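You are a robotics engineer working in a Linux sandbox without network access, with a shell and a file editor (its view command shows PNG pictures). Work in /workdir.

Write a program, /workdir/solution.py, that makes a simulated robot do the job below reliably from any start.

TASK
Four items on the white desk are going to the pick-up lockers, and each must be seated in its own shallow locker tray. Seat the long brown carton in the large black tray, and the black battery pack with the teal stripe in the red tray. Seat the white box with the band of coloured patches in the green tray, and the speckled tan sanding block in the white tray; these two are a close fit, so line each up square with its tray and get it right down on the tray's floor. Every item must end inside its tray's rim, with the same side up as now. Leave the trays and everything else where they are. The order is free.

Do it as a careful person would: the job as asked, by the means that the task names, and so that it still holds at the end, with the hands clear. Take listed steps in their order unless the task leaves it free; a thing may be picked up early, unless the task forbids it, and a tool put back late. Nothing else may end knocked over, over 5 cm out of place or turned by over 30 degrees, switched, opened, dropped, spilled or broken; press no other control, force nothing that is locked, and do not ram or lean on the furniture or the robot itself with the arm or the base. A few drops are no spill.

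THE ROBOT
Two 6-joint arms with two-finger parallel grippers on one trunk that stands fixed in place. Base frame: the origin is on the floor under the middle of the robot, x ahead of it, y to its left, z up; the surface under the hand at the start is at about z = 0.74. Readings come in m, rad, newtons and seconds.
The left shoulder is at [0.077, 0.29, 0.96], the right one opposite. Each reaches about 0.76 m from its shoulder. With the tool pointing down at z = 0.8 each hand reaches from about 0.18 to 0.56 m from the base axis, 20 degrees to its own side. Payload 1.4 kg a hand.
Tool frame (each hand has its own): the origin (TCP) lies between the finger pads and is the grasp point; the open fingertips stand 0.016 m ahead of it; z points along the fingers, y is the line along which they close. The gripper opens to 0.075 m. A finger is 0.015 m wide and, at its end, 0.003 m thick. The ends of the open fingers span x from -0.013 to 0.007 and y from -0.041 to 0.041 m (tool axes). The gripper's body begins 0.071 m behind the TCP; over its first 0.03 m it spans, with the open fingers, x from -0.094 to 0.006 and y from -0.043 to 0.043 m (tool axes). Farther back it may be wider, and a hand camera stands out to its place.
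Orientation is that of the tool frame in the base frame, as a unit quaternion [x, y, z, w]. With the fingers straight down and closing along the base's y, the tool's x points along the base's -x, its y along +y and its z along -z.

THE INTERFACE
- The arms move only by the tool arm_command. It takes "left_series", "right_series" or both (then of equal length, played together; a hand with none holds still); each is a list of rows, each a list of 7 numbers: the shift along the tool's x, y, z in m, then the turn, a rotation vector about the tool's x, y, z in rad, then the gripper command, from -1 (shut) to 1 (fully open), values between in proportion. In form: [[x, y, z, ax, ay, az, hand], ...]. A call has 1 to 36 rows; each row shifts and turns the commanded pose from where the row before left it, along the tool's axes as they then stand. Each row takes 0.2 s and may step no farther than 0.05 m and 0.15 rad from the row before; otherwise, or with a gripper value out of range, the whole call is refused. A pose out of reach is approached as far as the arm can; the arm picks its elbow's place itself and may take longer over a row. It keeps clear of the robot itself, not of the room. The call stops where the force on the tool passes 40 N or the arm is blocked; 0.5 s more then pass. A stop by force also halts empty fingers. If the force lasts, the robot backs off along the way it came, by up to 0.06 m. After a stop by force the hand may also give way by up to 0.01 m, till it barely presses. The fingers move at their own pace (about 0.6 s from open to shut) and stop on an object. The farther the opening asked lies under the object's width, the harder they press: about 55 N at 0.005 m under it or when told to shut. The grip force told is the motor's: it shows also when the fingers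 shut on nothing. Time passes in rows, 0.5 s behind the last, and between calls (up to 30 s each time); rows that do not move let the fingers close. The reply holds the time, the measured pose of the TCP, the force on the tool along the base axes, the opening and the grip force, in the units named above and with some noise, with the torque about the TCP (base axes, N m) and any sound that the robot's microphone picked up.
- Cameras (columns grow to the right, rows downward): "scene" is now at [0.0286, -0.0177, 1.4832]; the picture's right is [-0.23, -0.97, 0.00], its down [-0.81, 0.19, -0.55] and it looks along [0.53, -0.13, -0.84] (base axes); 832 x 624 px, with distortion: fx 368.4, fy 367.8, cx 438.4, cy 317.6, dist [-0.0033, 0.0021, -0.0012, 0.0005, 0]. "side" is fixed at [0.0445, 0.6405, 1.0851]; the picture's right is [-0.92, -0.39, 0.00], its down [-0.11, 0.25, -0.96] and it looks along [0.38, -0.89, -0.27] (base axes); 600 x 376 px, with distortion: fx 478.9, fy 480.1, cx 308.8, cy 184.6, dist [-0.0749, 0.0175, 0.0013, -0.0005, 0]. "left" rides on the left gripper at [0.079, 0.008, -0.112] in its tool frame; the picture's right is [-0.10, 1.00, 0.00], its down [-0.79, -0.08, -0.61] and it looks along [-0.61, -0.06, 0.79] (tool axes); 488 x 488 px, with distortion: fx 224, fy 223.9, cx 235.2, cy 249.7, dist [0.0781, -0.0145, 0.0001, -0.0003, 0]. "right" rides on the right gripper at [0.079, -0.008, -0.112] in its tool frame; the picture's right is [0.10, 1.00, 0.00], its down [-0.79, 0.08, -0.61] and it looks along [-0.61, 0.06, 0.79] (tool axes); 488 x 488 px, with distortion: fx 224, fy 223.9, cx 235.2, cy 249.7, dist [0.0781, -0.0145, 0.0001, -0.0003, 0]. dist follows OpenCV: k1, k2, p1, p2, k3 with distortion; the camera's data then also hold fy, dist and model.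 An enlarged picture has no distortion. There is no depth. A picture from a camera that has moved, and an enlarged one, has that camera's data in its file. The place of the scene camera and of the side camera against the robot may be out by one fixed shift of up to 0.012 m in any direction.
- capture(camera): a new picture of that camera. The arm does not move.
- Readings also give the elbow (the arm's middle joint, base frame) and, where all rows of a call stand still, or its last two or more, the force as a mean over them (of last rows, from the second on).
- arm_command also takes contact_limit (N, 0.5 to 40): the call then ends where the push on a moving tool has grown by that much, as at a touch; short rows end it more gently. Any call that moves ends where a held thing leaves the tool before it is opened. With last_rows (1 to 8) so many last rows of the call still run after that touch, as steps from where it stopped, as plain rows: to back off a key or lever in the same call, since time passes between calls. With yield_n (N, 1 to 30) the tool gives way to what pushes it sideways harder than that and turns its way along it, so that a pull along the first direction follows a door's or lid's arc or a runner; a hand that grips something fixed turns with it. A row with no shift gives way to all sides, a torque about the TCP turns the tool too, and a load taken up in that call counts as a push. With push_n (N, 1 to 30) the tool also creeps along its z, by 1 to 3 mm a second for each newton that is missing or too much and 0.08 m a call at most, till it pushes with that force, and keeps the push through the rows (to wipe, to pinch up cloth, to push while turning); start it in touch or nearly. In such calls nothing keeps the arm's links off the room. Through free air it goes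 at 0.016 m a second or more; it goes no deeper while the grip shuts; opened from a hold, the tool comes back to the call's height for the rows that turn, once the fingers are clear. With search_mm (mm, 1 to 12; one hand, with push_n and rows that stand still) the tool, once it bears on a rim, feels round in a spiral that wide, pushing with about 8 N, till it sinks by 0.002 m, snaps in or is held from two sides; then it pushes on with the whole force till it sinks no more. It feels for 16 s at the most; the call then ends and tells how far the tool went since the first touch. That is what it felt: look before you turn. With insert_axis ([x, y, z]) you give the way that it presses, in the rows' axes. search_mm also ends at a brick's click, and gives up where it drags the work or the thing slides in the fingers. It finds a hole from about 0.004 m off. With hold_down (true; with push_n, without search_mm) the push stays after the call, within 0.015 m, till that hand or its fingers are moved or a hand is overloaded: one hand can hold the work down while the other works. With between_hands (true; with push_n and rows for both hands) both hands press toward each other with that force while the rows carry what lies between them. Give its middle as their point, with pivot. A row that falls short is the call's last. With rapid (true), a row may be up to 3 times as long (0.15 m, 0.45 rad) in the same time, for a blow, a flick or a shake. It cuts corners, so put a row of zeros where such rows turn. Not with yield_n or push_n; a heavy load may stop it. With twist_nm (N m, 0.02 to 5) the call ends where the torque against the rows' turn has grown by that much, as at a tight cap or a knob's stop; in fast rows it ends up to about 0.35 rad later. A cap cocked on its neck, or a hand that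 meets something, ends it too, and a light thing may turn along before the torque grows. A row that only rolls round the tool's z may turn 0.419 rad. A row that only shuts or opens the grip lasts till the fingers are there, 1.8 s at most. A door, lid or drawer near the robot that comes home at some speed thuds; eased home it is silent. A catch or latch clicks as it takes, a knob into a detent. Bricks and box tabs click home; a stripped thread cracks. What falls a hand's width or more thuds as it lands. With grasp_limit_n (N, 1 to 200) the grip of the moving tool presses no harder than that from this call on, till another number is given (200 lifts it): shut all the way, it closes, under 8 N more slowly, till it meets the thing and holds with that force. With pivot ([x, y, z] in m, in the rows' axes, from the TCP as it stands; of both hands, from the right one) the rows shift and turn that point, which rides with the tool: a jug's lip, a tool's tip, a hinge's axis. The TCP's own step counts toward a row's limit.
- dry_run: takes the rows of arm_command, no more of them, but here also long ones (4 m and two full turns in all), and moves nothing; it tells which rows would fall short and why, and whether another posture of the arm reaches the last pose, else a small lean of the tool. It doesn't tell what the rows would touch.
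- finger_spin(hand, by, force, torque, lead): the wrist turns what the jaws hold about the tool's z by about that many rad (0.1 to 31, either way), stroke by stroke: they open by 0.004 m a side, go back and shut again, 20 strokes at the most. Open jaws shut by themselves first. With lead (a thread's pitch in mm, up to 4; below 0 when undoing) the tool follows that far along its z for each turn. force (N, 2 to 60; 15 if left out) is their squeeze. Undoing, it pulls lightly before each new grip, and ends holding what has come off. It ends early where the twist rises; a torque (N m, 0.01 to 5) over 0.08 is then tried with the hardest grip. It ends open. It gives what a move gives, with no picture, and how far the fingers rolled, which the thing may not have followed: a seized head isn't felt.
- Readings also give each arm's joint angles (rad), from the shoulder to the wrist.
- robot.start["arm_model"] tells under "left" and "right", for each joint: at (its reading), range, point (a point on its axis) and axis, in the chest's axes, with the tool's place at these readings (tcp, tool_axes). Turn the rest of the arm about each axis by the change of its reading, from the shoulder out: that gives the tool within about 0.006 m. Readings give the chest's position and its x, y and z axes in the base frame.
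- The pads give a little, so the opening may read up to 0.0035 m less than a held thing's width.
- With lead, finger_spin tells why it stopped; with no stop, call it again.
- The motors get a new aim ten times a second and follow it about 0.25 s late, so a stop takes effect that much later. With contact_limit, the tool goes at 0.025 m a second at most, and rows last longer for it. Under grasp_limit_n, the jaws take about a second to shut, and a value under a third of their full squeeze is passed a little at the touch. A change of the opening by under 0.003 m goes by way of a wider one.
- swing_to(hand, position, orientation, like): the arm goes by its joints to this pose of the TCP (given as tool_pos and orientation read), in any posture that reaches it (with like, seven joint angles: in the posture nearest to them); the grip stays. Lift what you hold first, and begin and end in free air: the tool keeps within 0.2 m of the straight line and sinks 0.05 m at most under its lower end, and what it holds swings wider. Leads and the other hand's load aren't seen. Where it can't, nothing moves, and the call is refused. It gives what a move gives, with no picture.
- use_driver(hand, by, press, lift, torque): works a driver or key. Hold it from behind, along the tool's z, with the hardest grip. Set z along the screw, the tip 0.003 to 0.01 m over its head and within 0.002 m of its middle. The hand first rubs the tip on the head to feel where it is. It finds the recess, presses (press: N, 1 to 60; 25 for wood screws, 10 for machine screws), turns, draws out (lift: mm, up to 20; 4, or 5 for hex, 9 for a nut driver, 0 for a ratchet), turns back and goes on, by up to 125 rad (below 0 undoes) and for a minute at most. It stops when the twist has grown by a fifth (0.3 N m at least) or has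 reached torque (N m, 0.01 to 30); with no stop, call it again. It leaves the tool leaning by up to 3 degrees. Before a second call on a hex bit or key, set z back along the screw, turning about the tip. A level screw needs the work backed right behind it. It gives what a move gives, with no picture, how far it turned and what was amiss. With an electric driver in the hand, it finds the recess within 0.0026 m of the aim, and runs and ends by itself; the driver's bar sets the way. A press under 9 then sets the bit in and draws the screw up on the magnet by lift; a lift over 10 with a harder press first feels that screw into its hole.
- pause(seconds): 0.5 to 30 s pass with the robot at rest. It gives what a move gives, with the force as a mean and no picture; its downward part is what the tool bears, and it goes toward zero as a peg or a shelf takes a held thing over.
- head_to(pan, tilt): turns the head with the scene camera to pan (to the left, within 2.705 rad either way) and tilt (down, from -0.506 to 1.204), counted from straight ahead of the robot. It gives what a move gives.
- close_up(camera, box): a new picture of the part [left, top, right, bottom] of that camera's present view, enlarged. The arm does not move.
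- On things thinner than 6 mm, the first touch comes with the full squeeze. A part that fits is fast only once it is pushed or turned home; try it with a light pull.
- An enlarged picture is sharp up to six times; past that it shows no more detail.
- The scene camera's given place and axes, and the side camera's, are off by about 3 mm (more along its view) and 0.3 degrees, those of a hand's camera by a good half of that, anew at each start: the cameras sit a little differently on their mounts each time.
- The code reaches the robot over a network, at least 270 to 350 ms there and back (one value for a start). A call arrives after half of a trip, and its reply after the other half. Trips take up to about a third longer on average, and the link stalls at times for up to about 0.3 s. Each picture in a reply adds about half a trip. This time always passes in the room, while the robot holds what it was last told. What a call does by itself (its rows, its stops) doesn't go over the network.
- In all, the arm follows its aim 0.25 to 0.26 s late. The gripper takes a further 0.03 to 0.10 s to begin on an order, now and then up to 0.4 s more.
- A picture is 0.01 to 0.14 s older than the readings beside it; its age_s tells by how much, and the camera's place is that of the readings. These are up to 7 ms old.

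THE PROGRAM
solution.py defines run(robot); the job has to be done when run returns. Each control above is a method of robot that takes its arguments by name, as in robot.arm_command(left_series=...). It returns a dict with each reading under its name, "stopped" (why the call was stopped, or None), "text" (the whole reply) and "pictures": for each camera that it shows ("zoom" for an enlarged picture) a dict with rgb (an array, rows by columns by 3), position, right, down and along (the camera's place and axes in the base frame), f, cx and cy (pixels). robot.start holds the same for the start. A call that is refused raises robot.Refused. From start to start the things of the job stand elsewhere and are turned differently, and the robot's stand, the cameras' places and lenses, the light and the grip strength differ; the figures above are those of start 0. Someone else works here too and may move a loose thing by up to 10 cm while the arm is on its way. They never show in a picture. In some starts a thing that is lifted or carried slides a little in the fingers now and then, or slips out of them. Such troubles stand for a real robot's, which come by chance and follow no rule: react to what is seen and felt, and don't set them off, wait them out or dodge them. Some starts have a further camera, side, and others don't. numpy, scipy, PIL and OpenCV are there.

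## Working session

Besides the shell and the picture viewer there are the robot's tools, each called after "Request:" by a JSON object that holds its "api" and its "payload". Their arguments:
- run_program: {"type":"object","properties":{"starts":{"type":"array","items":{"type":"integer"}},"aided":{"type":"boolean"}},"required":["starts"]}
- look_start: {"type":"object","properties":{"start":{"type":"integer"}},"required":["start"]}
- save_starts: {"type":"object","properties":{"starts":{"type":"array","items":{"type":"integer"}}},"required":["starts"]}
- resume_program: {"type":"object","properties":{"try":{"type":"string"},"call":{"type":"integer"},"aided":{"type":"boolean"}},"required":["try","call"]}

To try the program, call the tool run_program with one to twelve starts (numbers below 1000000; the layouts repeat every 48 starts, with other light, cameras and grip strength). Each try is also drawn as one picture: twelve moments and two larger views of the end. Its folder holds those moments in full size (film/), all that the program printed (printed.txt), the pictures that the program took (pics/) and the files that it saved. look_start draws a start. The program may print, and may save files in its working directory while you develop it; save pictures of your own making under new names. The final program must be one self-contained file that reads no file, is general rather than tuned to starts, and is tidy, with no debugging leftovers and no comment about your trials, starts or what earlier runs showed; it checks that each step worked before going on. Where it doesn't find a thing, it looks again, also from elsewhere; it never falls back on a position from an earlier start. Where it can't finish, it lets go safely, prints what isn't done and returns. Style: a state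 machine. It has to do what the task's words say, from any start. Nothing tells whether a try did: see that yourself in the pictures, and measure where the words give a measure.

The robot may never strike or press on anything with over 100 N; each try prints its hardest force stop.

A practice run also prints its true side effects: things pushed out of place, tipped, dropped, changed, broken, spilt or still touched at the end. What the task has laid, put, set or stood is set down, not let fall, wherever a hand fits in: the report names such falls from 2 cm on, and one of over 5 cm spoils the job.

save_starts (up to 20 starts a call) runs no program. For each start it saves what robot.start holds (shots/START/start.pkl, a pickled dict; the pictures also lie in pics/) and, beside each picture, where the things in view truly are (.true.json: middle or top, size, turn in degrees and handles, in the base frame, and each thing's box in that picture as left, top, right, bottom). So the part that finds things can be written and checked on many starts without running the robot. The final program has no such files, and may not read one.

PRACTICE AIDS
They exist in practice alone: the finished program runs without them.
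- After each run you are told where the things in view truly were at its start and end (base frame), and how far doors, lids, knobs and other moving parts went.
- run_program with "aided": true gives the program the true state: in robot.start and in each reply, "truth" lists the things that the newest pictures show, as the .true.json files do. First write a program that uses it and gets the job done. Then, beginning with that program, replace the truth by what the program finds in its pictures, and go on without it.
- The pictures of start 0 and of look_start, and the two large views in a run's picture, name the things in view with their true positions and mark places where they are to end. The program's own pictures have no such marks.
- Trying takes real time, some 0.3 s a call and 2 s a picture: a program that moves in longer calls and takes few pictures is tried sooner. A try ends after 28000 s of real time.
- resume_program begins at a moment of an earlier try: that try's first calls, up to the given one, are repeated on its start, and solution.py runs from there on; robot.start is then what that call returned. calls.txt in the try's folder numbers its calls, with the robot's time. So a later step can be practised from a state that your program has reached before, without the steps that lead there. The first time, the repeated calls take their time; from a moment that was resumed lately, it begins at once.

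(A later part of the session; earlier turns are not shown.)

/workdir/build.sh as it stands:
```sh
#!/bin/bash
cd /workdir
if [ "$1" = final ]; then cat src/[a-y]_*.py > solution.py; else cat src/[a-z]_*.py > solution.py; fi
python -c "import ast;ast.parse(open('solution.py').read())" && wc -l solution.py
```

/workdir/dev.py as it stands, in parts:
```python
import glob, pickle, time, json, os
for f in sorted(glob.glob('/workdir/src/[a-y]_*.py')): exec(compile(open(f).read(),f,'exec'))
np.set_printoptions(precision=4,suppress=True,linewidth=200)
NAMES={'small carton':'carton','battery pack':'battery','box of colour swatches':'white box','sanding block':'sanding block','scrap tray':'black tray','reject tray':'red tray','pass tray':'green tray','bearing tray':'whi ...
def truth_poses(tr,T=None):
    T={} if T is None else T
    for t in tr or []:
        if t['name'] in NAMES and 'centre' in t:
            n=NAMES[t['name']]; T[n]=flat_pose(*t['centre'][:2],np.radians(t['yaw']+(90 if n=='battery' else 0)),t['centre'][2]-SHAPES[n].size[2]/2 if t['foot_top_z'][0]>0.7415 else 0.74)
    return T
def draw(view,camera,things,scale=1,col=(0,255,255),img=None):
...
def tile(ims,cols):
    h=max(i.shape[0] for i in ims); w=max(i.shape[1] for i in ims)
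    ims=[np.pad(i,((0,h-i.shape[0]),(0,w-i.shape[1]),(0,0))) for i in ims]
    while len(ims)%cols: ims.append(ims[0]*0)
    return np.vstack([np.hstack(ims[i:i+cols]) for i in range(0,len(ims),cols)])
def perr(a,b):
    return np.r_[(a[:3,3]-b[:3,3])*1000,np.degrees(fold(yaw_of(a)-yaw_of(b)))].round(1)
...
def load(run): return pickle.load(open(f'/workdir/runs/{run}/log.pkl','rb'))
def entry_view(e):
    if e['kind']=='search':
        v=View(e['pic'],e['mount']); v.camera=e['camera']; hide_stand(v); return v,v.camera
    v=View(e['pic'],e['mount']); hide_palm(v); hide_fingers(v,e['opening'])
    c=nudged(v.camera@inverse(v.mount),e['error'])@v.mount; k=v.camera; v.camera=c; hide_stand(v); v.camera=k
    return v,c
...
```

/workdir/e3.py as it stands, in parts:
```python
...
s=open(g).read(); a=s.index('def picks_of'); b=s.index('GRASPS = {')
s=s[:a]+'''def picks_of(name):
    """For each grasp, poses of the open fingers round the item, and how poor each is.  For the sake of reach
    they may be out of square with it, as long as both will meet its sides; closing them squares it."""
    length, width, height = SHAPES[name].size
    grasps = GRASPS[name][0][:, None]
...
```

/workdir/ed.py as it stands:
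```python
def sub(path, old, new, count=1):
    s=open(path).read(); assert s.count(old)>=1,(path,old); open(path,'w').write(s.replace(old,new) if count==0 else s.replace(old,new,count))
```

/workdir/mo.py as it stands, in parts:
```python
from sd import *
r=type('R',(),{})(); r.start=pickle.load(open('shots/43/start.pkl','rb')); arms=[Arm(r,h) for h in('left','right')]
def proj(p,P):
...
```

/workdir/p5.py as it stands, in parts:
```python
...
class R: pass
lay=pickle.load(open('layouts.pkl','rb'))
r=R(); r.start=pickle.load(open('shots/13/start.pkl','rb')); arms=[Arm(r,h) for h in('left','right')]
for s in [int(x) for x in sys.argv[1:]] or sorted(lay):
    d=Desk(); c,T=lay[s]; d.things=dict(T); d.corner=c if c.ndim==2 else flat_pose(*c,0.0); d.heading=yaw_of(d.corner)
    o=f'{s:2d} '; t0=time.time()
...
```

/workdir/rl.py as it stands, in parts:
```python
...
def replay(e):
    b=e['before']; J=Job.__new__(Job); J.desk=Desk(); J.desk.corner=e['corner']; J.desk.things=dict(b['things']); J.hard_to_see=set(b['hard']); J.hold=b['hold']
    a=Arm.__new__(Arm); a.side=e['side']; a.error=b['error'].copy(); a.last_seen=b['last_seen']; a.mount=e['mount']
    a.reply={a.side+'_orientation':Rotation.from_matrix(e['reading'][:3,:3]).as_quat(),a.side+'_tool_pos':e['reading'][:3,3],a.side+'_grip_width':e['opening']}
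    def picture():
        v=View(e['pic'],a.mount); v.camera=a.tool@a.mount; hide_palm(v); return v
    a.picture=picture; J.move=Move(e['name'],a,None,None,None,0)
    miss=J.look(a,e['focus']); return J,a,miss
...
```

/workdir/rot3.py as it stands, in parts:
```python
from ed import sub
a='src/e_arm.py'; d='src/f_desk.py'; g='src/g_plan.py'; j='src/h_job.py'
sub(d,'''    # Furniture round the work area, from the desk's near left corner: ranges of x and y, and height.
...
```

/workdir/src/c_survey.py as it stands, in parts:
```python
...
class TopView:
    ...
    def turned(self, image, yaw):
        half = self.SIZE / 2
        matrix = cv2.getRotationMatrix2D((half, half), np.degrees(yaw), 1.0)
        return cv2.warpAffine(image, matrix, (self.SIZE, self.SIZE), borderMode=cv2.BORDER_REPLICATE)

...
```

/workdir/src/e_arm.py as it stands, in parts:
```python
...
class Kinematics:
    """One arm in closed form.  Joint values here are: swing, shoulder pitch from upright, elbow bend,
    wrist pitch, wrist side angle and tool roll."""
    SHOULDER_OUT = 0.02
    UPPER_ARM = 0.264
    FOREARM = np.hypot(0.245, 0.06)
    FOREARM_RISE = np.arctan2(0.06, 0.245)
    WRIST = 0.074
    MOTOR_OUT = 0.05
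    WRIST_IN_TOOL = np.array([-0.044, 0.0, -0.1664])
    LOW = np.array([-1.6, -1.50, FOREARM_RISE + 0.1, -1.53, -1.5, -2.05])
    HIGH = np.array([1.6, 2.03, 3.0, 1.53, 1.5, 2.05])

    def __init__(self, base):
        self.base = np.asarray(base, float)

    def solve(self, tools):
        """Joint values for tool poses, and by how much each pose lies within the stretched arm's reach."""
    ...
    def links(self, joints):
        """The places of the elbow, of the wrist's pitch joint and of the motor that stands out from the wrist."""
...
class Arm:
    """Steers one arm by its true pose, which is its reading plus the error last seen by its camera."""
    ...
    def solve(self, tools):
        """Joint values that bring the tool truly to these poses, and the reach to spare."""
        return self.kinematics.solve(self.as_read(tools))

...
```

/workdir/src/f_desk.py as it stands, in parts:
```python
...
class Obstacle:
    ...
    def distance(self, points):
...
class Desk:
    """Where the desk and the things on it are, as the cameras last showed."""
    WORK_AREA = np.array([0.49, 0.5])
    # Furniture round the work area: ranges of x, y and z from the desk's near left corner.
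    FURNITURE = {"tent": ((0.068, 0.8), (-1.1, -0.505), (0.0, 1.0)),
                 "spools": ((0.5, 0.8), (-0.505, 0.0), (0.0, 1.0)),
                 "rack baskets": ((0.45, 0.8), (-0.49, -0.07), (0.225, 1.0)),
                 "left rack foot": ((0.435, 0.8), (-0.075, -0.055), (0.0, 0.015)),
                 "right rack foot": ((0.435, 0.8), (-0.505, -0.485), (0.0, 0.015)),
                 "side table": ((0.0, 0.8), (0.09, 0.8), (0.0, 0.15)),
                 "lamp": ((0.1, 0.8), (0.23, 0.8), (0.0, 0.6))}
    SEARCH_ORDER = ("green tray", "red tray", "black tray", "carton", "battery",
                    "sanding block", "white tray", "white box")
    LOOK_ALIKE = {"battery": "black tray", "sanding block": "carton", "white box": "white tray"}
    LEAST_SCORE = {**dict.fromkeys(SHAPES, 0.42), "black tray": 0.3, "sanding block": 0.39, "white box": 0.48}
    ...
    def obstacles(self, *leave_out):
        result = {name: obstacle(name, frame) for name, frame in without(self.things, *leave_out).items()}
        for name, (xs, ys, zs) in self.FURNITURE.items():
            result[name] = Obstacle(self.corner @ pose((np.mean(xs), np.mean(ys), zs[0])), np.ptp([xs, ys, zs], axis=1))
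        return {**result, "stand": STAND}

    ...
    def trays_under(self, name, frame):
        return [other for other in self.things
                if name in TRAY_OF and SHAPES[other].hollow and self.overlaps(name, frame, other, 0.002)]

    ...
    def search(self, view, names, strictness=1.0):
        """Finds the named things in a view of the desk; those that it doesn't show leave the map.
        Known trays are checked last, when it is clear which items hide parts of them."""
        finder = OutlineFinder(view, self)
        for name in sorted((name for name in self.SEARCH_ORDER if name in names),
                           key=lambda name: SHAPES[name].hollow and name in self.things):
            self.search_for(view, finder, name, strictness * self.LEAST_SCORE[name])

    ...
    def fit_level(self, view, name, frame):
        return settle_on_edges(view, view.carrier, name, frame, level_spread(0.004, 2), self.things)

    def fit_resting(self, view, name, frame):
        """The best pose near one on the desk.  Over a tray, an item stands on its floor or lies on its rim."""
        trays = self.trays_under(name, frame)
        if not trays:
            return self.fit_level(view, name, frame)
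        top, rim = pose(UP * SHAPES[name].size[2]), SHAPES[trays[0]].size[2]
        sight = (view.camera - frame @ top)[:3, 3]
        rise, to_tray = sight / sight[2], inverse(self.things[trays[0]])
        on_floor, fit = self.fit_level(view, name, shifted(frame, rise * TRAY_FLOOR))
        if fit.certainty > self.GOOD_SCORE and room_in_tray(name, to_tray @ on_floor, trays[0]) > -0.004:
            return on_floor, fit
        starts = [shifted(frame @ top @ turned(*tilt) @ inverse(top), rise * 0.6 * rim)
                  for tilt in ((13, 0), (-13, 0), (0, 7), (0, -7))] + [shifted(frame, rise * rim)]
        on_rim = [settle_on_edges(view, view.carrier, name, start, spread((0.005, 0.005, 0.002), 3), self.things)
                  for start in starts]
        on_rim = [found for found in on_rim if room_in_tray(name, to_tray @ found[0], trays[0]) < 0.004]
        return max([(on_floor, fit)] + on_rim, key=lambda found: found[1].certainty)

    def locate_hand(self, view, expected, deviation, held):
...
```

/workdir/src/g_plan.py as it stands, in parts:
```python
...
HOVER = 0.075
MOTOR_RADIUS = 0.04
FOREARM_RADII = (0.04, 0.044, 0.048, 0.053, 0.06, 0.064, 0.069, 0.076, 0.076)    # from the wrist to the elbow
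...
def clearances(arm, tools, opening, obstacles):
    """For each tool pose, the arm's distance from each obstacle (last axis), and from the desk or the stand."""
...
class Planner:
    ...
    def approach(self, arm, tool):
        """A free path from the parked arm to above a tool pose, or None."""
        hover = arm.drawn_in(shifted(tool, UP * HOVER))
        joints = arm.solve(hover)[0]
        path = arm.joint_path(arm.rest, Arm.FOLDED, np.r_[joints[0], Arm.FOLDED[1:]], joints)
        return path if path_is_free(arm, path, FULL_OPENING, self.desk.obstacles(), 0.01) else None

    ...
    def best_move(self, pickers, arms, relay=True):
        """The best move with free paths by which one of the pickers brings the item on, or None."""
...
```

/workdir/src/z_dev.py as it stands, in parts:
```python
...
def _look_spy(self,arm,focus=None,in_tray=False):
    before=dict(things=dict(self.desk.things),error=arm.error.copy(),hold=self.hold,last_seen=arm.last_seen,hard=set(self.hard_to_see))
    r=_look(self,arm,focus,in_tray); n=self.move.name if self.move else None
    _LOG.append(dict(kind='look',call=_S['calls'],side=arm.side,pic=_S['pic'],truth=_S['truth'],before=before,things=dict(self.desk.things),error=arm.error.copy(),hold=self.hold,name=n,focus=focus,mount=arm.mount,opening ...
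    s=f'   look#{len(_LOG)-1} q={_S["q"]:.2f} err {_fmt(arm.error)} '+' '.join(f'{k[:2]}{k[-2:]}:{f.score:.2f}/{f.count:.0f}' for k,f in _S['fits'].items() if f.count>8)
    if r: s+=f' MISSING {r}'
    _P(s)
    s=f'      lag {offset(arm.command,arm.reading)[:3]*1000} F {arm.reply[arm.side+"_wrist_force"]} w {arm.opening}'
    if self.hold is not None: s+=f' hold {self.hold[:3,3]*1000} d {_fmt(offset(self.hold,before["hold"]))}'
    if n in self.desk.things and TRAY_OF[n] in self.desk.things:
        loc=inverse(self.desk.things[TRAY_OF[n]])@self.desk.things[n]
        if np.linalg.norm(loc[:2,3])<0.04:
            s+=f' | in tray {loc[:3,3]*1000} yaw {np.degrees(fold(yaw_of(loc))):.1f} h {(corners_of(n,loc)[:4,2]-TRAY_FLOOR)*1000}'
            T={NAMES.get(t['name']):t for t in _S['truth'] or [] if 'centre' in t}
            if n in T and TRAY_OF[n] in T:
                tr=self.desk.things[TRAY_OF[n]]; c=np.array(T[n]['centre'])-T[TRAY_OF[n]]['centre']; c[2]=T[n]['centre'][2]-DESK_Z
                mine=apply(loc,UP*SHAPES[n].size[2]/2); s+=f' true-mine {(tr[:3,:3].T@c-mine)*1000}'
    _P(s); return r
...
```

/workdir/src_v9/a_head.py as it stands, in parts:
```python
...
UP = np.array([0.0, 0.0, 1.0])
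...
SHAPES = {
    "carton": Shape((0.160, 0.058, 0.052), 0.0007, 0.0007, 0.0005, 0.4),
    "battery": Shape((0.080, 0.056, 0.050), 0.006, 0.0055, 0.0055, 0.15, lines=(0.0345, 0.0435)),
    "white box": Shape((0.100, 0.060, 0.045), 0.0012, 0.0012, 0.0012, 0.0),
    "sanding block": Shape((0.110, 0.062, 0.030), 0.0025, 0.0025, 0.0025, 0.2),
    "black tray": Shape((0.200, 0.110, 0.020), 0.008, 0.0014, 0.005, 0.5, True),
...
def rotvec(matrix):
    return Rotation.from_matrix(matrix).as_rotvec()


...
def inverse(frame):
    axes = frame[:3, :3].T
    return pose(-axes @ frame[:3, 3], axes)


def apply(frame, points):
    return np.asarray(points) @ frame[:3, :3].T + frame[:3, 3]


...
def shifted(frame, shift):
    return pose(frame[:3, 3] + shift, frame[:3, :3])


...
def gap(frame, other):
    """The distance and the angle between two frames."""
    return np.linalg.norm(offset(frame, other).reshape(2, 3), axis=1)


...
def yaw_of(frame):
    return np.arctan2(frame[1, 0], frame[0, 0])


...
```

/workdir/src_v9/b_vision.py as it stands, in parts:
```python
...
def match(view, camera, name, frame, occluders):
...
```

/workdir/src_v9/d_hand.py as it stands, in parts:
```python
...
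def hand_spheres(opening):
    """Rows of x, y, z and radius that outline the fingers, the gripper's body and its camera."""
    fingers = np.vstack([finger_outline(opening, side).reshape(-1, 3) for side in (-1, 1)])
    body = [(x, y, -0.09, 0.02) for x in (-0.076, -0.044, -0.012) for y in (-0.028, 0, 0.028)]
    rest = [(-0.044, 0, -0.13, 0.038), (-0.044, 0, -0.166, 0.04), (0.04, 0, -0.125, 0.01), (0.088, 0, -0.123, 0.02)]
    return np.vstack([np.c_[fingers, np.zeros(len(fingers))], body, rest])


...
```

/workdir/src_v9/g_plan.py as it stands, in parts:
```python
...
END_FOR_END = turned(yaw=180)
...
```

View /workdir/v/a.png

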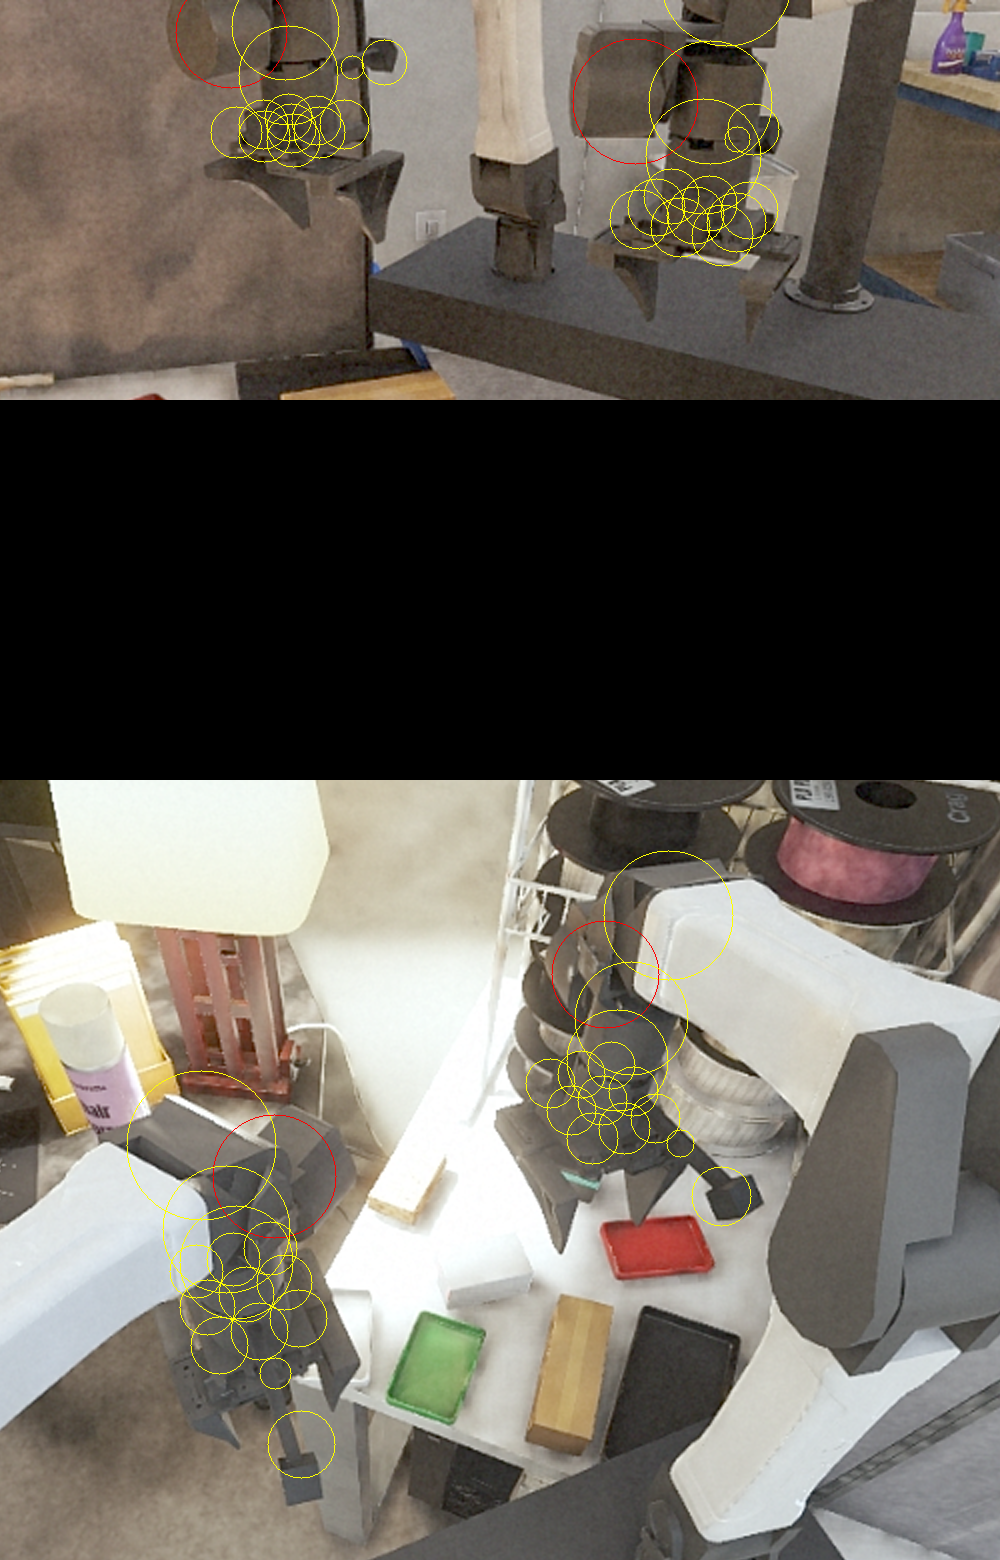

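```bash
cd /workdir && export OMP_NUM_THREADS=1 OPENBLAS_NUM_THREADS=1 && sed -i 's/MOTOR_OUT = 0.05$/MOTOR_OUT = 0.055/' src/e_arm.py && sed -i 's/^MOTOR_RADIUS = 0.04$/MOTOR_RADIUS = 0.042/' src/g_plan.py && sed -i "s/hide_palm(v); return v/hide_palm(v); hide_stand(v); return v/; s/J.desk.corner=e\['corner'\];/J.desk.corner=e['corner'] if e['corner'].ndim==2 else flat_pose(*e['corner'],0.0); J.desk.heading=yaw_of(J.desk.corner);/" rl.py && (python p5.py > p5c.txt 2>&1 &) ; cat > rp.py <<'E'
from rl import *
np.set_printoptions(precision=1)
for run in sys.argv[1:]:
    L=load(run); prev=None
    for i,e in enumerate(L):
        if e['kind']=='search' and e['camera'][2,3]>1.4 and len(e['names'])==8 and i<70:
            d=Desk(); d.corner=e['corner']; d.heading=yaw_of(d.corner); d.things=dict(e['before'])
            if prev is not None and 'black tray' not in d.things: d.things['black tray']=prev
            v,_=entry_view(e); d.search(v,list(SHAPES)); prev=d.things.get('black tray')
            T=truth_poses(e['truth'])
            print(run,i,' '.join(f'{k[:2]}{k[-2:]}:{match(v,v.camera,k,f,d.things).score:.2f}' for k,f in d.things.items()),{k:perr(d.things[k],T[k]) for k in('black tray','carton','red tray') if k in T and k in d.things})
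        if e['kind']=='look' and e['name']=='carton' and i<56:
            q={}; old=Desk.locate_hand
            def spy(s,*a): q['s']=old(s,*a); return q['s']
            Desk.locate_hand=spy; J,a,m=replay(e); Desk.locate_hand=old
            print('  look',i,'q %.2f'%q['s'].quality,a.error[:3]*1000,np.degrees(a.error[3:]),' '.join(f'{k[:2]}{k[-2:]}:{f.score:.2f}/{f.count:.0f}' for k,f in q['s'].fits.items() if f.count>4),m)
E
python rp.py 030_start43 030_start91
```

```text
030_start43 0 gray:0.70 reay:0.66 blay:0.48 caon:0.74 bary:0.83 sack:0.68 whay:0.70 whox:0.68 {'carton': array([-11.8,   9.2,   0. ,  -0.2])}
030_start43 7 caon:0.75 bary:0.82 sack:0.69 whox:0.60 gray:0.69 reay:0.66 blay:0.48 whay:0.70 {'carton': array([-11.8,   9.2,   0. ,  -0.2])}
030_start43 9 caon:0.75 bary:0.82 sack:0.70 whox:0.61 gray:0.69 reay:0.66 blay:0.49 whay:0.70 {'carton': array([-11.8,   9.2,   0. ,  -0.2])}
030_start43 22 caon:0.67 bary:0.82 sack:0.71 whox:0.76 gray:0.66 reay:0.66 blay:0.47 whay:0.70 {'carton': array([-11.7,   9.3,   0. ,  -0.1])}
030_start43 25 caon:0.72 bary:0.83 sack:0.55 whox:0.76 gray:0.67 reay:0.66 blay:0.48 whay:0.70 {'carton': array([-11.8,   9.2,   0. ,  -0.3])}
030_start43 41 caon:0.68 bary:0.82 sack:0.62 whox:0.75 gray:0.66 reay:0.65 blay:0.48 whay:0.71 {'carton': array([-11.8,   9.2,   0. ,  -0.2])}
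  look 42 q 0.59 [-12.5  13.6   4.4] [0.9 1.  1.1] caon:0.77/60 whox:0.64/50 gray:0.67/61 reay:0.67/27 blay:0.36/76 set()
  look 43 q 0.65 [-12.8  12.9   4.6] [1.2 1.1 0.9] caon:0.79/60 whox:0.77/24 gray:0.73/52 blay:0.45/58 set()
  look 44 q 0.59 [-12.7  13.2   4.5] [1.  1.4 1.1] caon:0.69/33 whox:0.75/13 gray:0.75/38 blay:0.39/42 set()
  look 45 q 0.60 [-11.9  13.1   3.8] [1.4 1.4 1.1] whox:0.75/16 gray:0.71/47 blay:0.50/49 set()
  look 46 q 0.54 [-9.1 16.2  1.3] [1.  1.3 0.9] whox:0.70/9 gray:0.72/37 blay:0.38/33 set()
  look 47 q 0.48 [-8.3 16.9  1.2] [1.  0.8 0.8] gray:0.69/24 blay:0.37/31 set()
  look 48 q 0.36 [-7.6 18.9 -0.7] [1.2 0.4 1. ] blay:0.42/30 set()
  look 49 q 0.38 [-7.4 18.6  1.6] [1.2 0.6 0.9] blay:0.45/26 set()
  look 50 q 0.37 [-7.5 18.6  0.8] [1.1 0.5 0.7] blay:0.46/21 set()
  look 51 q 0.38 [-7.4 18.4  1.8] [1.2 0.5 0.7] blay:0.50/15 set()
  look 52 q 0.59 [-12.3  20.3   1.7] [ 1.4 -0.4  0.8] caon:0.73/59 reay:0.63/44 blay:0.47/61 set()
030_start43 53 caon:0.77 bary:0.82 sack:0.61 whox:0.76 gray:0.65 reay:0.64 blay:0.43 whay:0.71 {'carton': array([-11.6,   8.4,   0. ,   0.8])}
030_start43 62 caon:0.76 bary:0.83 sack:0.63 whox:0.75 gray:0.64 reay:0.65 blay:0.43 whay:0.72 {'carton': array([-11.7,   8.4,   0. ,   0.8])}
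030_start91 0 gray:0.68 reay:0.66 blay:0.42 caon:0.70 bary:0.79 sack:0.71 whay:0.68 whox:0.68 {'carton': array([-0.3, 10.6,  8.2, -0.8])}
030_start91 15 caon:0.70 bary:0.77 sack:0.73 whox:0.76 gray:0.59 reay:0.66 blay:0.41 whay:0.68 {'carton': array([-0.3, 10.5,  8.2, -0.7])}
030_start91 32 caon:0.69 bary:0.77 sack:0.63 whox:0.76 gray:0.59 reay:0.65 blay:0.39 whay:0.66 {'carton': array([-0.4, 10.5,  8.2, -0.7])}
  look 33 q 0.56 [ 3.   9.1 -1.4] [1.2 0.3 0.8] caon:0.42/59 whox:0.67/45 gray:0.67/59 reay:0.70/33 blay:0.49/95 whay:0.76/8 set()
  look 34 q 0.50 [2.7 9.8 0.4] [1.4 0.1 0.9] caon:0.35/64 whox:0.66/27 gray:0.70/51 reay:0.68/20 blay:0.42/81 set()
  look 35 q 0.48 [ 2.1 10.1  1.4] [1.1 0.1 1. ] caon:0.31/60 whox:0.66/10 gray:0.80/38 blay:0.43/44 set()
  look 36 q 0.61 [2.7 9.1 0.7] [1.6 0.4 1.1] whox:0.71/20 gray:0.75/47 blay:0.51/58 set()
  look 37 q 0.54 [ 4.2 11.6 -1.2] [1.5 0.4 0.9] whox:0.70/10 gray:0.72/36 blay:0.44/49 set()
  look 38 q 0.47 [ 4.9 11.9 -2.2] [1.6 0.3 0.7] gray:0.76/22 blay:0.36/45 set()
  look 39 q 0.28 [ 5.  11.9 -2.2] [1.6 0.3 0.7] blay:0.32/38 set()
  look 40 q 0.34 [ 7.6 15.2 -3.4] [ 1.9 -0.   0.3] blay:0.38/41 set()
  look 41 q 0.33 [ 7.9 15.5  0.1] [2.  0.4 0.4] blay:0.37/39 set()
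  look 42 q 0.42 [ 7.4 15.4 -0.6] [2.  0.4 0.1] blay:0.49/28 set()
  look 43 q 0.57 [ 4.3 12.5 -1.4] [ 2.3 -0.   0.7] caon:0.75/59 reay:0.66/54 blay:0.41/83 set()
030_start91 44 caon:0.61 bary:0.77 sack:0.63 whox:0.76 gray:0.59 reay:0.65 blay:0.43 whay:0.67 {'carton': array([ 3.9,  7.6, -0. , -0.7])}
030_start91 45 caon:0.61 bary:0.76 sack:0.63 whox:0.76 gray:0.60 reay:0.65 blay:0.42 whay:0.67 {'carton': array([ 3.8,  7.4, -0. , -0.3])}
030_start91 46 caon:0.60 bary:0.77 sack:0.65 whox:0.76 gray:0.59 reay:0.65 blay:0.42 whay:0.67 {'carton': array([ 3.8,  7.5,  0. , -0.6])}
030_start91 47 caon:0.61 bary:0.77 sack:0.64 whox:0.75 gray:0.59 reay:0.65 blay:0.41 whay:0.66 {'carton': array([ 3.8,  7.5,  0. , -0.6])}
030_start91 56 caon:0.58 bary:0.77 sack:0.61 whox:0.76 gray:0.62 reay:0.66 blay:0.43 whay:0.67 {'carton': array([ 3.9,  7.6,  0. , -0.7])}
030_start91 65 caon:0.60 bary:0.78 sack:0.63 whox:0.76 gray:0.61 reay:0.66 blay:0.43 whay:0.66 {'carton': array([ 3.7,  7.6,  0. , -0.8])}
```

```bash
cd /workdir && export OMP_NUM_THREADS=1 OPENBLAS_NUM_THREADS=1 && cat > rq.py <<'E'
from rl import *
np.set_printoptions(precision=1)
L=load('030_start91'); e=L[0]
d=Desk(); d.corner=e['corner']; d.heading=yaw_of(d.corner); v,_=entry_view(e)
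old=Desk.fit_resting
def spy(s,view,name,frame):
    r=old(s,view,name,frame)
    if name in('carton','black tray'):
        lv=s.fit_level(view,name,frame)
        print(name,frame[:3,3]*1000,np.degrees(yaw_of(frame)).round(),s.trays_under(name,frame),'->',r[0][:3,3]*1000,np.degrees(rotvec(r[0][:3,:3])),'%.2f'%r[1].certainty,'level',lv[0][:3,3]*1000,'%.2f'%lv[1].certainty,s.trays_under(name,lv[0]))
    return r
Desk.fit_resting=spy
d.search(v,list(SHAPES))
v.rgb=255*(v.rgb/255)**0.55
im=draw(v,v.camera,d.things,scale=2)[300:1000,600:1400]
v2,c=entry_view(L[34]); v2.rgb=255*(v2.rgb/255)**0.55
cv2.imwrite('v/a.png',tile([im,draw(v2,c,L[34]['things'],scale=1.4)],2))
print({k:f[:3,3]*1000 for k,f in d.things.items()})
E
python rq.py; cat p5c.txt
```

```text
black tray [ 220.4 -438.1  740. ] -43.0 [] -> [ 225.8 -436.5  740. ] [  0.   -0.  -45.1] 0.42 level [ 225.8 -436.5  740. ] 0.42 []
black tray [ 237.6 -421.5  740. ] -39.0 [] -> [ 239.1 -422.5  740. ] [ -0.    0.  -39.8] 0.30 level [ 239.1 -422.5  740. ] 0.30 []
black tray [ 228.2 -433.3  740. ] -51.0 [] -> [ 225.4 -436.8  740. ] [ -0.   -0.  -45.6] 0.40 level [ 225.4 -436.8  740. ] 0.40 []
black tray [ 233.5 -450.4  740. ] -43.0 [] -> [ 238.1 -449.2  740. ] [  0.   -0.  -45.7] 0.28 level [ 238.1 -449.2  740. ] 0.28 []
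black tray [ 220.6 -500.6  740. ] -135.0 [] -> [ 225.6 -499.6  740. ] [  -0.     0.  -135.8] 0.29 level [ 225.6 -499.6  740. ] 0.29 []
black tray [ 236.2 -480.8  740. ] -127.0 [] -> [ 241.7 -484.   740. ] [   0.    0. -135.] 0.23 level [ 241.7 -484.   740. ] 0.23 []
carton [ 283.6 -345.6  740. ] -39.0 [] -> [ 285.  -345.4  740. ] [ -0.   -0.  -39.3] 0.68 level [ 285.  -345.4  740. ] 0.68 []
carton [ 276.1 -355.9  740. ] -51.0 [] -> [ 279.4 -351.6  740. ] [ -0.   0. -46.] 0.33 level [ 279.4 -351.6  740. ] 0.33 []
carton [ 296.2 -330.1  740. ] -39.0 [] -> [ 298.5 -328.9  740. ] [ -0.   -0.  -39.4] 0.29 level [ 298.5 -328.9  740. ] 0.29 []
carton [ 290.8 -339.2  740. ] -27.0 [] -> [ 287.9 -342.1  740. ] [  0.   -0.  -35.6] 0.43 level [ 287.9 -342.1  740. ] 0.43 []
carton [ 302.3 -360.7  740. ] -39.0 [] -> [ 303.3 -360.4  740. ] [ -0.    0.  -39.4] 0.46 level [ 303.3 -360.4  740. ] 0.46 []
carton [ 274.  -357.3  740. ] -35.0 ['black tray'] -> [ 280.7 -342.4  748.2] [ -1.3   1.5 -39.7] 0.70 level [ 284.8 -345.4  740. ] 0.68 []
{'green tray': array([ 354.3, -222.1,  740. ]), 'red tray': array([ 399.6, -535.4,  740. ]), 'black tray': array([ 225.8, -436.5,  740. ]), 'carton': array([ 280.7, -342.4,  748.2]), 'battery': array([ 537.9, -493.8,  740. ]), 'sanding block': array([ 606.4, -297.7,  740. ]), 'white tray': array([ 431.8, -133.6,  740. ]), 'white box': array([ 440.5, -318.9,  740. ])}
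 0 box: r15/-9/s0/r59 c3 @[0. 0.] | ock: l15/0/s0/r67 c3 @[0. 0.] | ton: r10/0/s0/r144 c3 @[ 0. -5.] | ery: r50/-15/s0/r27 c5 @[0. 0.] |  6s
 1 box: l30/-9/s0/r55 c3 @[0. 0.] | ock: l15/0/s0/r71 c3 @[0. 0.] | ton: r40/-15/s0/r237 c3 @[0. 0.] | ery: l55/-15/s7/r24 c9 @[0. 0.] |  6s
 2 box: l40/-19/s7/r33 c6 @[0. 0.] | ock: l25/-10/s0/r49 c3 @[0. 0.] | ton: r15/0/s0/r118 c4 T12 @[0. 5.] | ery: r55/-30/s0/r16 c9 @[0. 0.] |  6s
 3 box: l30/-19/s0/r130 c4 @[0. 0.] | ock: l25/0/s0/r70 c3 @[0. 0.] | ton: r25/0/s0/r142 c2 @[0. 0.] | ery: l55/-23/s0/r45 c7 @[0. 0.] |  6s
 4 box: r25/0/s0/r47 c3 @[0. 0.] | ock: l30/-10/s0/r49 c3 @[0. 0.] | ton: r15/0/s0/r164 c2 @[0. 0.] | ery: l55/-23/s0/r61 c9 @[0. 0.] |  7s
 5 box: l45/-9/s0/r41 c5 @[0. 0.] | ock: l40/-10/s0/r37 c5 @[0. 0.] | ton: r15/0/s0/r157 c2 @[0. 0.] | ery: r60/-23/s10/r12 c15 @[ 0. -5.] |  6s
 6 box: r15/-9/s0/r59 c5 @[0. 0.] | ock: l5/0/s0/r56 c4 @[0. 0.] | ton: r20/0/s0/r198 c2 @[0. 0.] | ery: r50/-8/s0/r27 c5 @[0. 0.] |  7s
 7 box: r25/0/s0/r57 c5 @[0. 0.] | ock: l45/-10/s10/r28 c9 @[0. 0.] | ton: r15/0/s0/r138 c3 @[0. 0.] | ery: r40/-30/s20/r12 c21 @[0. 0.] |  7s
 8 box: r30/-9/s0/r24 c4 @[0. 0.] | ock: l20/0/s0/r69 c3 @[0. 0.] | ton: r35/-15/s0/r170 c3 @[0. 0.] | ery: l50/-8/s0/r54 c16 > r40/-8/s0/r134 c3 @[0. 0.] |  8s
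 9 box: l25/9/s0/r51 c4 @[0. 0.] | ock: l20/0/s0/r53 c3 @[0. 0.] | ton: r15/0/s0/r136 c2 @[0. 0.] | ery: r55/-23/s0/r10 c15 @[0. 0.] |  7s
10 box: r30/-9/s0/r49 c3 @[0. 0.] | ock: l20/10/s7/r24 c6 @[0. 0.] | ton: r10/0/s0/r150 c3 @[0. 0.] | ery: l50/-23/s0/r26 c18 > r30/-8/s0/r102 c3 @[0. 0.] |  8s
```

View /workdir/v/a.png

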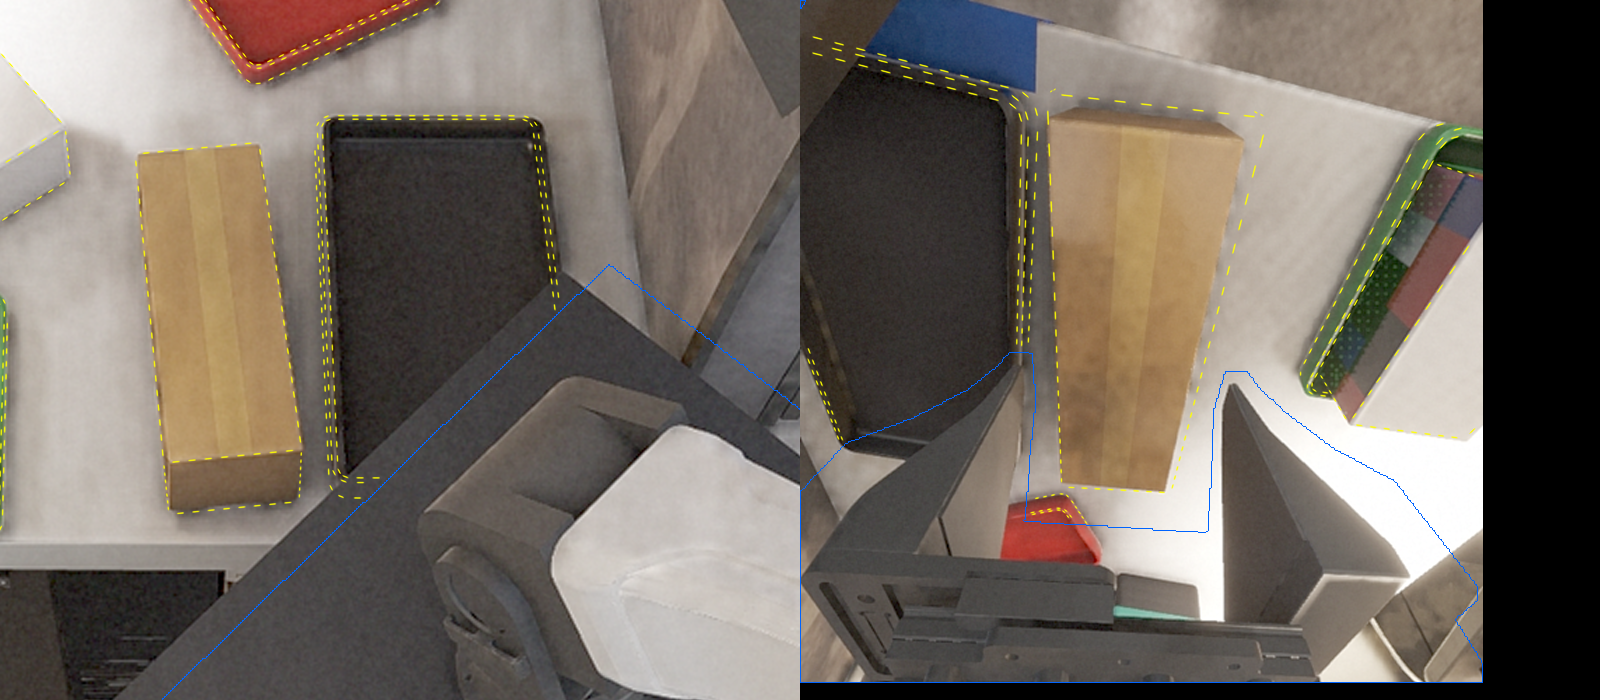

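```bash
cd /workdir && export OMP_NUM_THREADS=1 OPENBLAS_NUM_THREADS=1 && python - <<'E'
from ed import sub
sub('src/f_desk.py','''        return max([(on_floor, fit)] + on_rim, key=lambda found: found[1].certainty)
''','''        borne = [found for found in [(on_floor, fit)] + on_rim if self.trays_under(name, found[0])]
        return max(borne, key=lambda found: found[1].certainty) if borne else self.fit_level(view, name, frame)
''')
E
python rq.py | tail -3; mkdir -p /tmp/old && cp -r src_v9 /tmp/old/src && sed "s#/workdir/src/#/tmp/old/src/#" dev.py > /tmp/old/dev.py && sed "s/d.corner=c if c.ndim==2 else flat_pose(\*c,0.0); d.heading=yaw_of(d.corner)/d.corner=c/; s#'layouts.pkl'#'/workdir/layouts.pkl'#; s#'shots/#'/workdir/shots/#" p5.py > /tmp/old/p5.py && cd /tmp/old && python p5.py $(seq 0 31) > /workdir/p5old.txt 2>&1; cd /workdir; python - <<'E'
import re
f=lambda p:{l[:2]:[x.strip() for x in l[2:].split('|')[:4]] for l in open(p)}
a,b=f('p5old.txt'),f('p5c.txt')
for k in b:
    for i,y in enumerate(b[k]):
        x=a.get(k,['']*4)[i]
        if x!=y: print(k,x,'  ==>  ',y)
E
```

```text
carton [ 302.3 -360.7  740. ] -39.0 [] -> [ 303.3 -360.4  740. ] [ -0.    0.  -39.4] 0.46 level [ 303.3 -360.4  740. ] 0.46 []
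carton [ 274.  -357.3  740. ] -35.0 ['black tray'] -> [ 262.7 -362.   749.5] [ -5.9   3.3 -45.3] 0.41 level [ 284.8 -345.4  740. ] 0.68 []
{'green tray': array([ 354.3, -222.1,  740. ]), 'red tray': array([ 399.6, -535.4,  740. ]), 'black tray': array([ 225.8, -436.5,  740. ]), 'carton': array([ 285. , -345.4,  740. ]), 'battery': array([ 537.9, -493.8,  740. ]), 'sanding block': array([ 606.4, -297.7,  740. ]), 'white tray': array([ 431.8, -133.6,  740. ]), 'white box': array([ 440.5, -318.9,  740. ])}
 0 box: r20/0/s0/r68 c3 @[0. 0.]   ==>   box: r15/-9/s0/r59 c3 @[0. 0.]
 4 ock: l35/-10/s0/r70 c3 @[0. 0.]   ==>   ock: l30/-10/s0/r49 c3 @[0. 0.]
 8 box: r35/-9/s0/r35 c4 @[0. 0.]   ==>   box: r30/-9/s0/r24 c4 @[0. 0.]
15 ock: l15/0/s0/r104 c2 @[0. 0.]   ==>   ock: l10/0/s0/r89 c3 @[0. 0.]
16 box: l30/-9/s0/r95 c5 @[0. 0.]   ==>   box: l25/-9/s0/r77 c5 @[0. 0.]
17 box: l30/-9/s0/r64 c3 @[0. 0.]   ==>   box: l30/0/s0/r55 c3 @[0. 0.]
19 ock: l-5/0/s14/r22 c11 @[0. 0.]   ==>   ock: l-5/0/s14/r22 c12 @[0. 0.]
24 ery: r55/-15/s10/r16 c10 @[0. 5.]   ==>   ery: r55/-15/s10/r16 c11 @[0. 5.]
27 ock: l15/0/s0/r97 c2 @[0. 0.]   ==>   ock: l10/0/s0/r76 c2 @[0. 0.]
27 ton: r25/-15/s0/r184 c4 @[0. 5.]   ==>   ton: r15/0/s0/r152 c4 @[ 0. -0.]
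28 box: l25/0/s0/r67 c3 @[0. 0.]   ==>   box: l20/0/s0/r46 c3 @[0. 0.]
29 box: l15/-19/s0/r34 c6 @[0. 0.]   ==>   box: l15/-9/s0/r25 c6 @[0. 0.]
30 ock: l15/0/s0/r108 c2 @[0. 0.]   ==>   ock: l10/0/s0/r88 c2 @[0. 0.]
43    ==>   box: r5/0/s0/r152 c2 @[0. 0.]
43    ==>   ock: r30/0/s0/r49 c3 @[0. 0.]
43    ==>   ton: r0/0/s0/r262 c19 @[ 9. 12.]
43    ==>   ery: r50/-8/s10/r121 c8 @[0. 0.]
```

```bash
cd /workdir && export OMP_NUM_THREADS=1 OPENBLAS_NUM_THREADS=1 && cat > b43.py <<'E'
from dev import *
np.set_printoptions(precision=0)
r=type('R',(),{})(); r.start=pickle.load(open('shots/43/start.pkl','rb')); arms=[Arm(r,h) for h in('left','right')]; arm=arms[1]; arm.rest=Arm.RAISED
def rep(d,tag):
    P=Planner(d,'battery'); m=P.best_move(arms,arms)
    if m is None: print(tag,'NONE'); return
    z=m.hold[:3,2]; sk=np.degrees(min(gap(m.pick,m.hold)[1],gap(END_FOR_END@m.pick,m.hold)[1])); tool=d.things['battery']@m.pick
    ob={k:v for k,v in d.obstacles().items() if k in('tent','rack baskets','spools','red tray')}
    cl=lambda T:clearances(m.arm,np.array(T),.075,ob)[0].min(0)*1000
    print(tag,f'{m.arm.side} lean {np.degrees(np.arctan2(z[0],-z[2])):.0f} along {m.hold[0,3]*1000:.0f} skew {sk:.0f} c{m.cost:.1f}','relay' if m.spot is not None else '',list(ob) if tag==0 else '','pick',cl([tool]),'appr',cl(P.approach(m.arm,tool)),'q',np.degrees(m.arm.solve(tool)[0]))
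for run,err in(('030_start43',(-.013,.014,.003,.02,.02,.02)),('030_start91',(.003,.009,0,.02,.01,.02))):
    e=[x for x in load(run) if x['kind']=='search'][-1]; d=Desk(); d.corner=e['corner']; d.heading=yaw_of(d.corner); d.things=dict(e['things']); arm.error=np.array(err)
    print((inverse(d.corner)@d.things['battery'])[:2,3]*1000); rep(d,0)
    b=d.things['battery']
    for dx,dy,yaw in((.05,0,0),(0,.08,0),(.04,.06,30),(.03,-.06,-20),(0.04,0.02,80),(-.05,.05,0)):
        d.things['battery']=shifted(b@turned(yaw=yaw),d.corner[:3,:3]@(dx,dy,0)); rep(d,(dx,dy,yaw))
E
python b43.py; ./build.sh
```

```text
[ 394. -229.]
0 right lean 50 along -23 skew 10 c9.0  ['red tray', 'tent', 'spools', 'rack baskets'] pick [16. 43. 46. 12.] appr [91. 29. 46.  0.] q [-35.  47.  96.   7.  43. -61.]
(0.05, 0, 0) NONE
(0, 0.08, 0) right lean 55 along -15 skew 7 c8.4   pick [15. 80. 42. 10.] appr [76. 45. 42.  0.] q [-27.  54.  88.   4.  47. -57.]
(0.04, 0.06, 30) right lean -10 along 30 skew 16 c14.4   pick [109. 168.  32.  27.] appr [148.  72.  32.   2.] q [ -8.  71.  45.  50. -12. -86.]
(0.03, -0.06, -20) right lean -20 along 8 skew 16 c24.4 relay  pick [13. 28. 26. 14.] appr [79. 20. 26.  4.] q [-40.  48.  94.  15.  13. 113.]
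(0.04, 0.02, 80) right lean 45 along -15 skew 0 c3.7   pick [ 60. 120.  44.  39.] appr [120.  63.  44.   2.] q [-15.  52.  87.   4. -30.  34.]
(-0.05, 0.05, 0) right lean 20 along 0 skew 0 c2.5   pick [ 86. 117.  73.  23.] appr [135.  61.  73.  23.] q [-17.  54.  73.  41.  16. -56.]
[ 394. -231.]
0 right lean 50 along -15 skew 10 c8.4  ['red tray', 'tent', 'spools', 'rack baskets'] pick [17. 38. 46. 13.] appr [91. 25. 46.  0.] q [-34.  46.  96.   6.  42. -59.]
(0.05, 0, 0) NONE
(0, 0.08, 0) right lean 50 along -15 skew 10 c7.9   pick [19. 75. 46. 17.] appr [92. 46. 46.  0.] q [-24.  50.  91.   2.  36. -48.]
(0.04, 0.06, 30) right lean -20 along 30 skew 20 c18.1   pick [106. 166.  41.  38.] appr [147.  75.  41.  10.] q [ -6.  70.  49.  46. -21. -90.]
(0.03, -0.06, -20) right lean -20 along 8 skew 16 c24.7 relay  pick [13. 19. 27. 14.] appr [80. 12. 27.  5.] q [-39.  48.  95.  16.  12. 113.]
(0.04, 0.02, 80) right lean 45 along -15 skew 0 c3.7   pick [ 60. 111.  44.  38.] appr [121.  62.  44.   2.] q [-15.  52.  86.   6. -31.  34.]
(-0.05, 0.05, 0) right lean 25 along 0 skew 0 c2.6   pick [75. 99. 73. 23.] appr [136.  57.  73.  23.] q [-18.  52.  77.  37.  20. -56.]
1996 solution.py
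```

```bash
cd /workdir && export OMP_NUM_THREADS=1 OPENBLAS_NUM_THREADS=1 && cat > b44.py <<'E'
from dev import *
np.set_printoptions(precision=0)
r=type('R',(),{})(); r.start=pickle.load(open('shots/43/start.pkl','rb')); arms=[Arm(r,h) for h in('left','right')]; arm=arms[1]; arm.rest=Arm.RAISED
e=[x for x in load('030_start43') if x['kind']=='search'][-1]; d=Desk(); d.corner=e['corner']; d.heading=yaw_of(d.corner); d.things=dict(e['things']); arm.error=np.array((-.013,.014,.003,.02,.02,.02))
P=Planner(d,'battery'); m=P.best_move(arms,arms); tool=d.things['battery']@m.pick; B=d.obstacles()['rack baskets']; I=inverse(d.corner)
def parts(T):
    S=hand_spheres(.075); el,w,mo=arm.kinematics.links(arm.solve(T)[0]); pts=np.vstack([apply(T,S[:,:3]),mo+arm.error[:3],w+arm.error[:3]]); rad=np.r_[S[:,3],.042,.04]
    D=B.distance(pts)-rad
    for k in np.argsort(D)[:3]: print('    ',k,len(S),(S[k]*1000 if k<len(S) else ''),'%.0f'%(D[k]*1000),apply(I,pts[k])*1000)
for h in(0,.04,.075): print(h); parts(shifted(tool,UP*h))
path=P.approach(arm,tool); print(clearances(arm,np.array(path),.075,{'b':B})[0][-12:,0]*1000)
E
python b44.py
```

```text
0
     61 61  12 [ 399. -337.  207.]
     48 61 [-76. -28. -90.  20.] 62 [ 402. -274.  159.]
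     21 61 [-94. -72. -66.   0.] 62 [ 450. -252.  163.]
0.04
     61 61  9 [ 399. -337.  247.]
     21 61 [-94. -72. -66.   0.] 22 [ 450. -252.  203.]
     48 61 [-76. -28. -90.  20.] 35 [ 402. -274.  199.]
0.075
     21 61 [-94. -72. -66.   0.] 0 [ 450. -252.  238.]
     61 61  9 [ 399. -337.  282.]
     17 61 [-66. -70. -36.   0.] 28 [ 454. -248.  197.]
[145. 126. 107.  90.  74.  58.  44.  31.  20.  10.   6.   0.]
```

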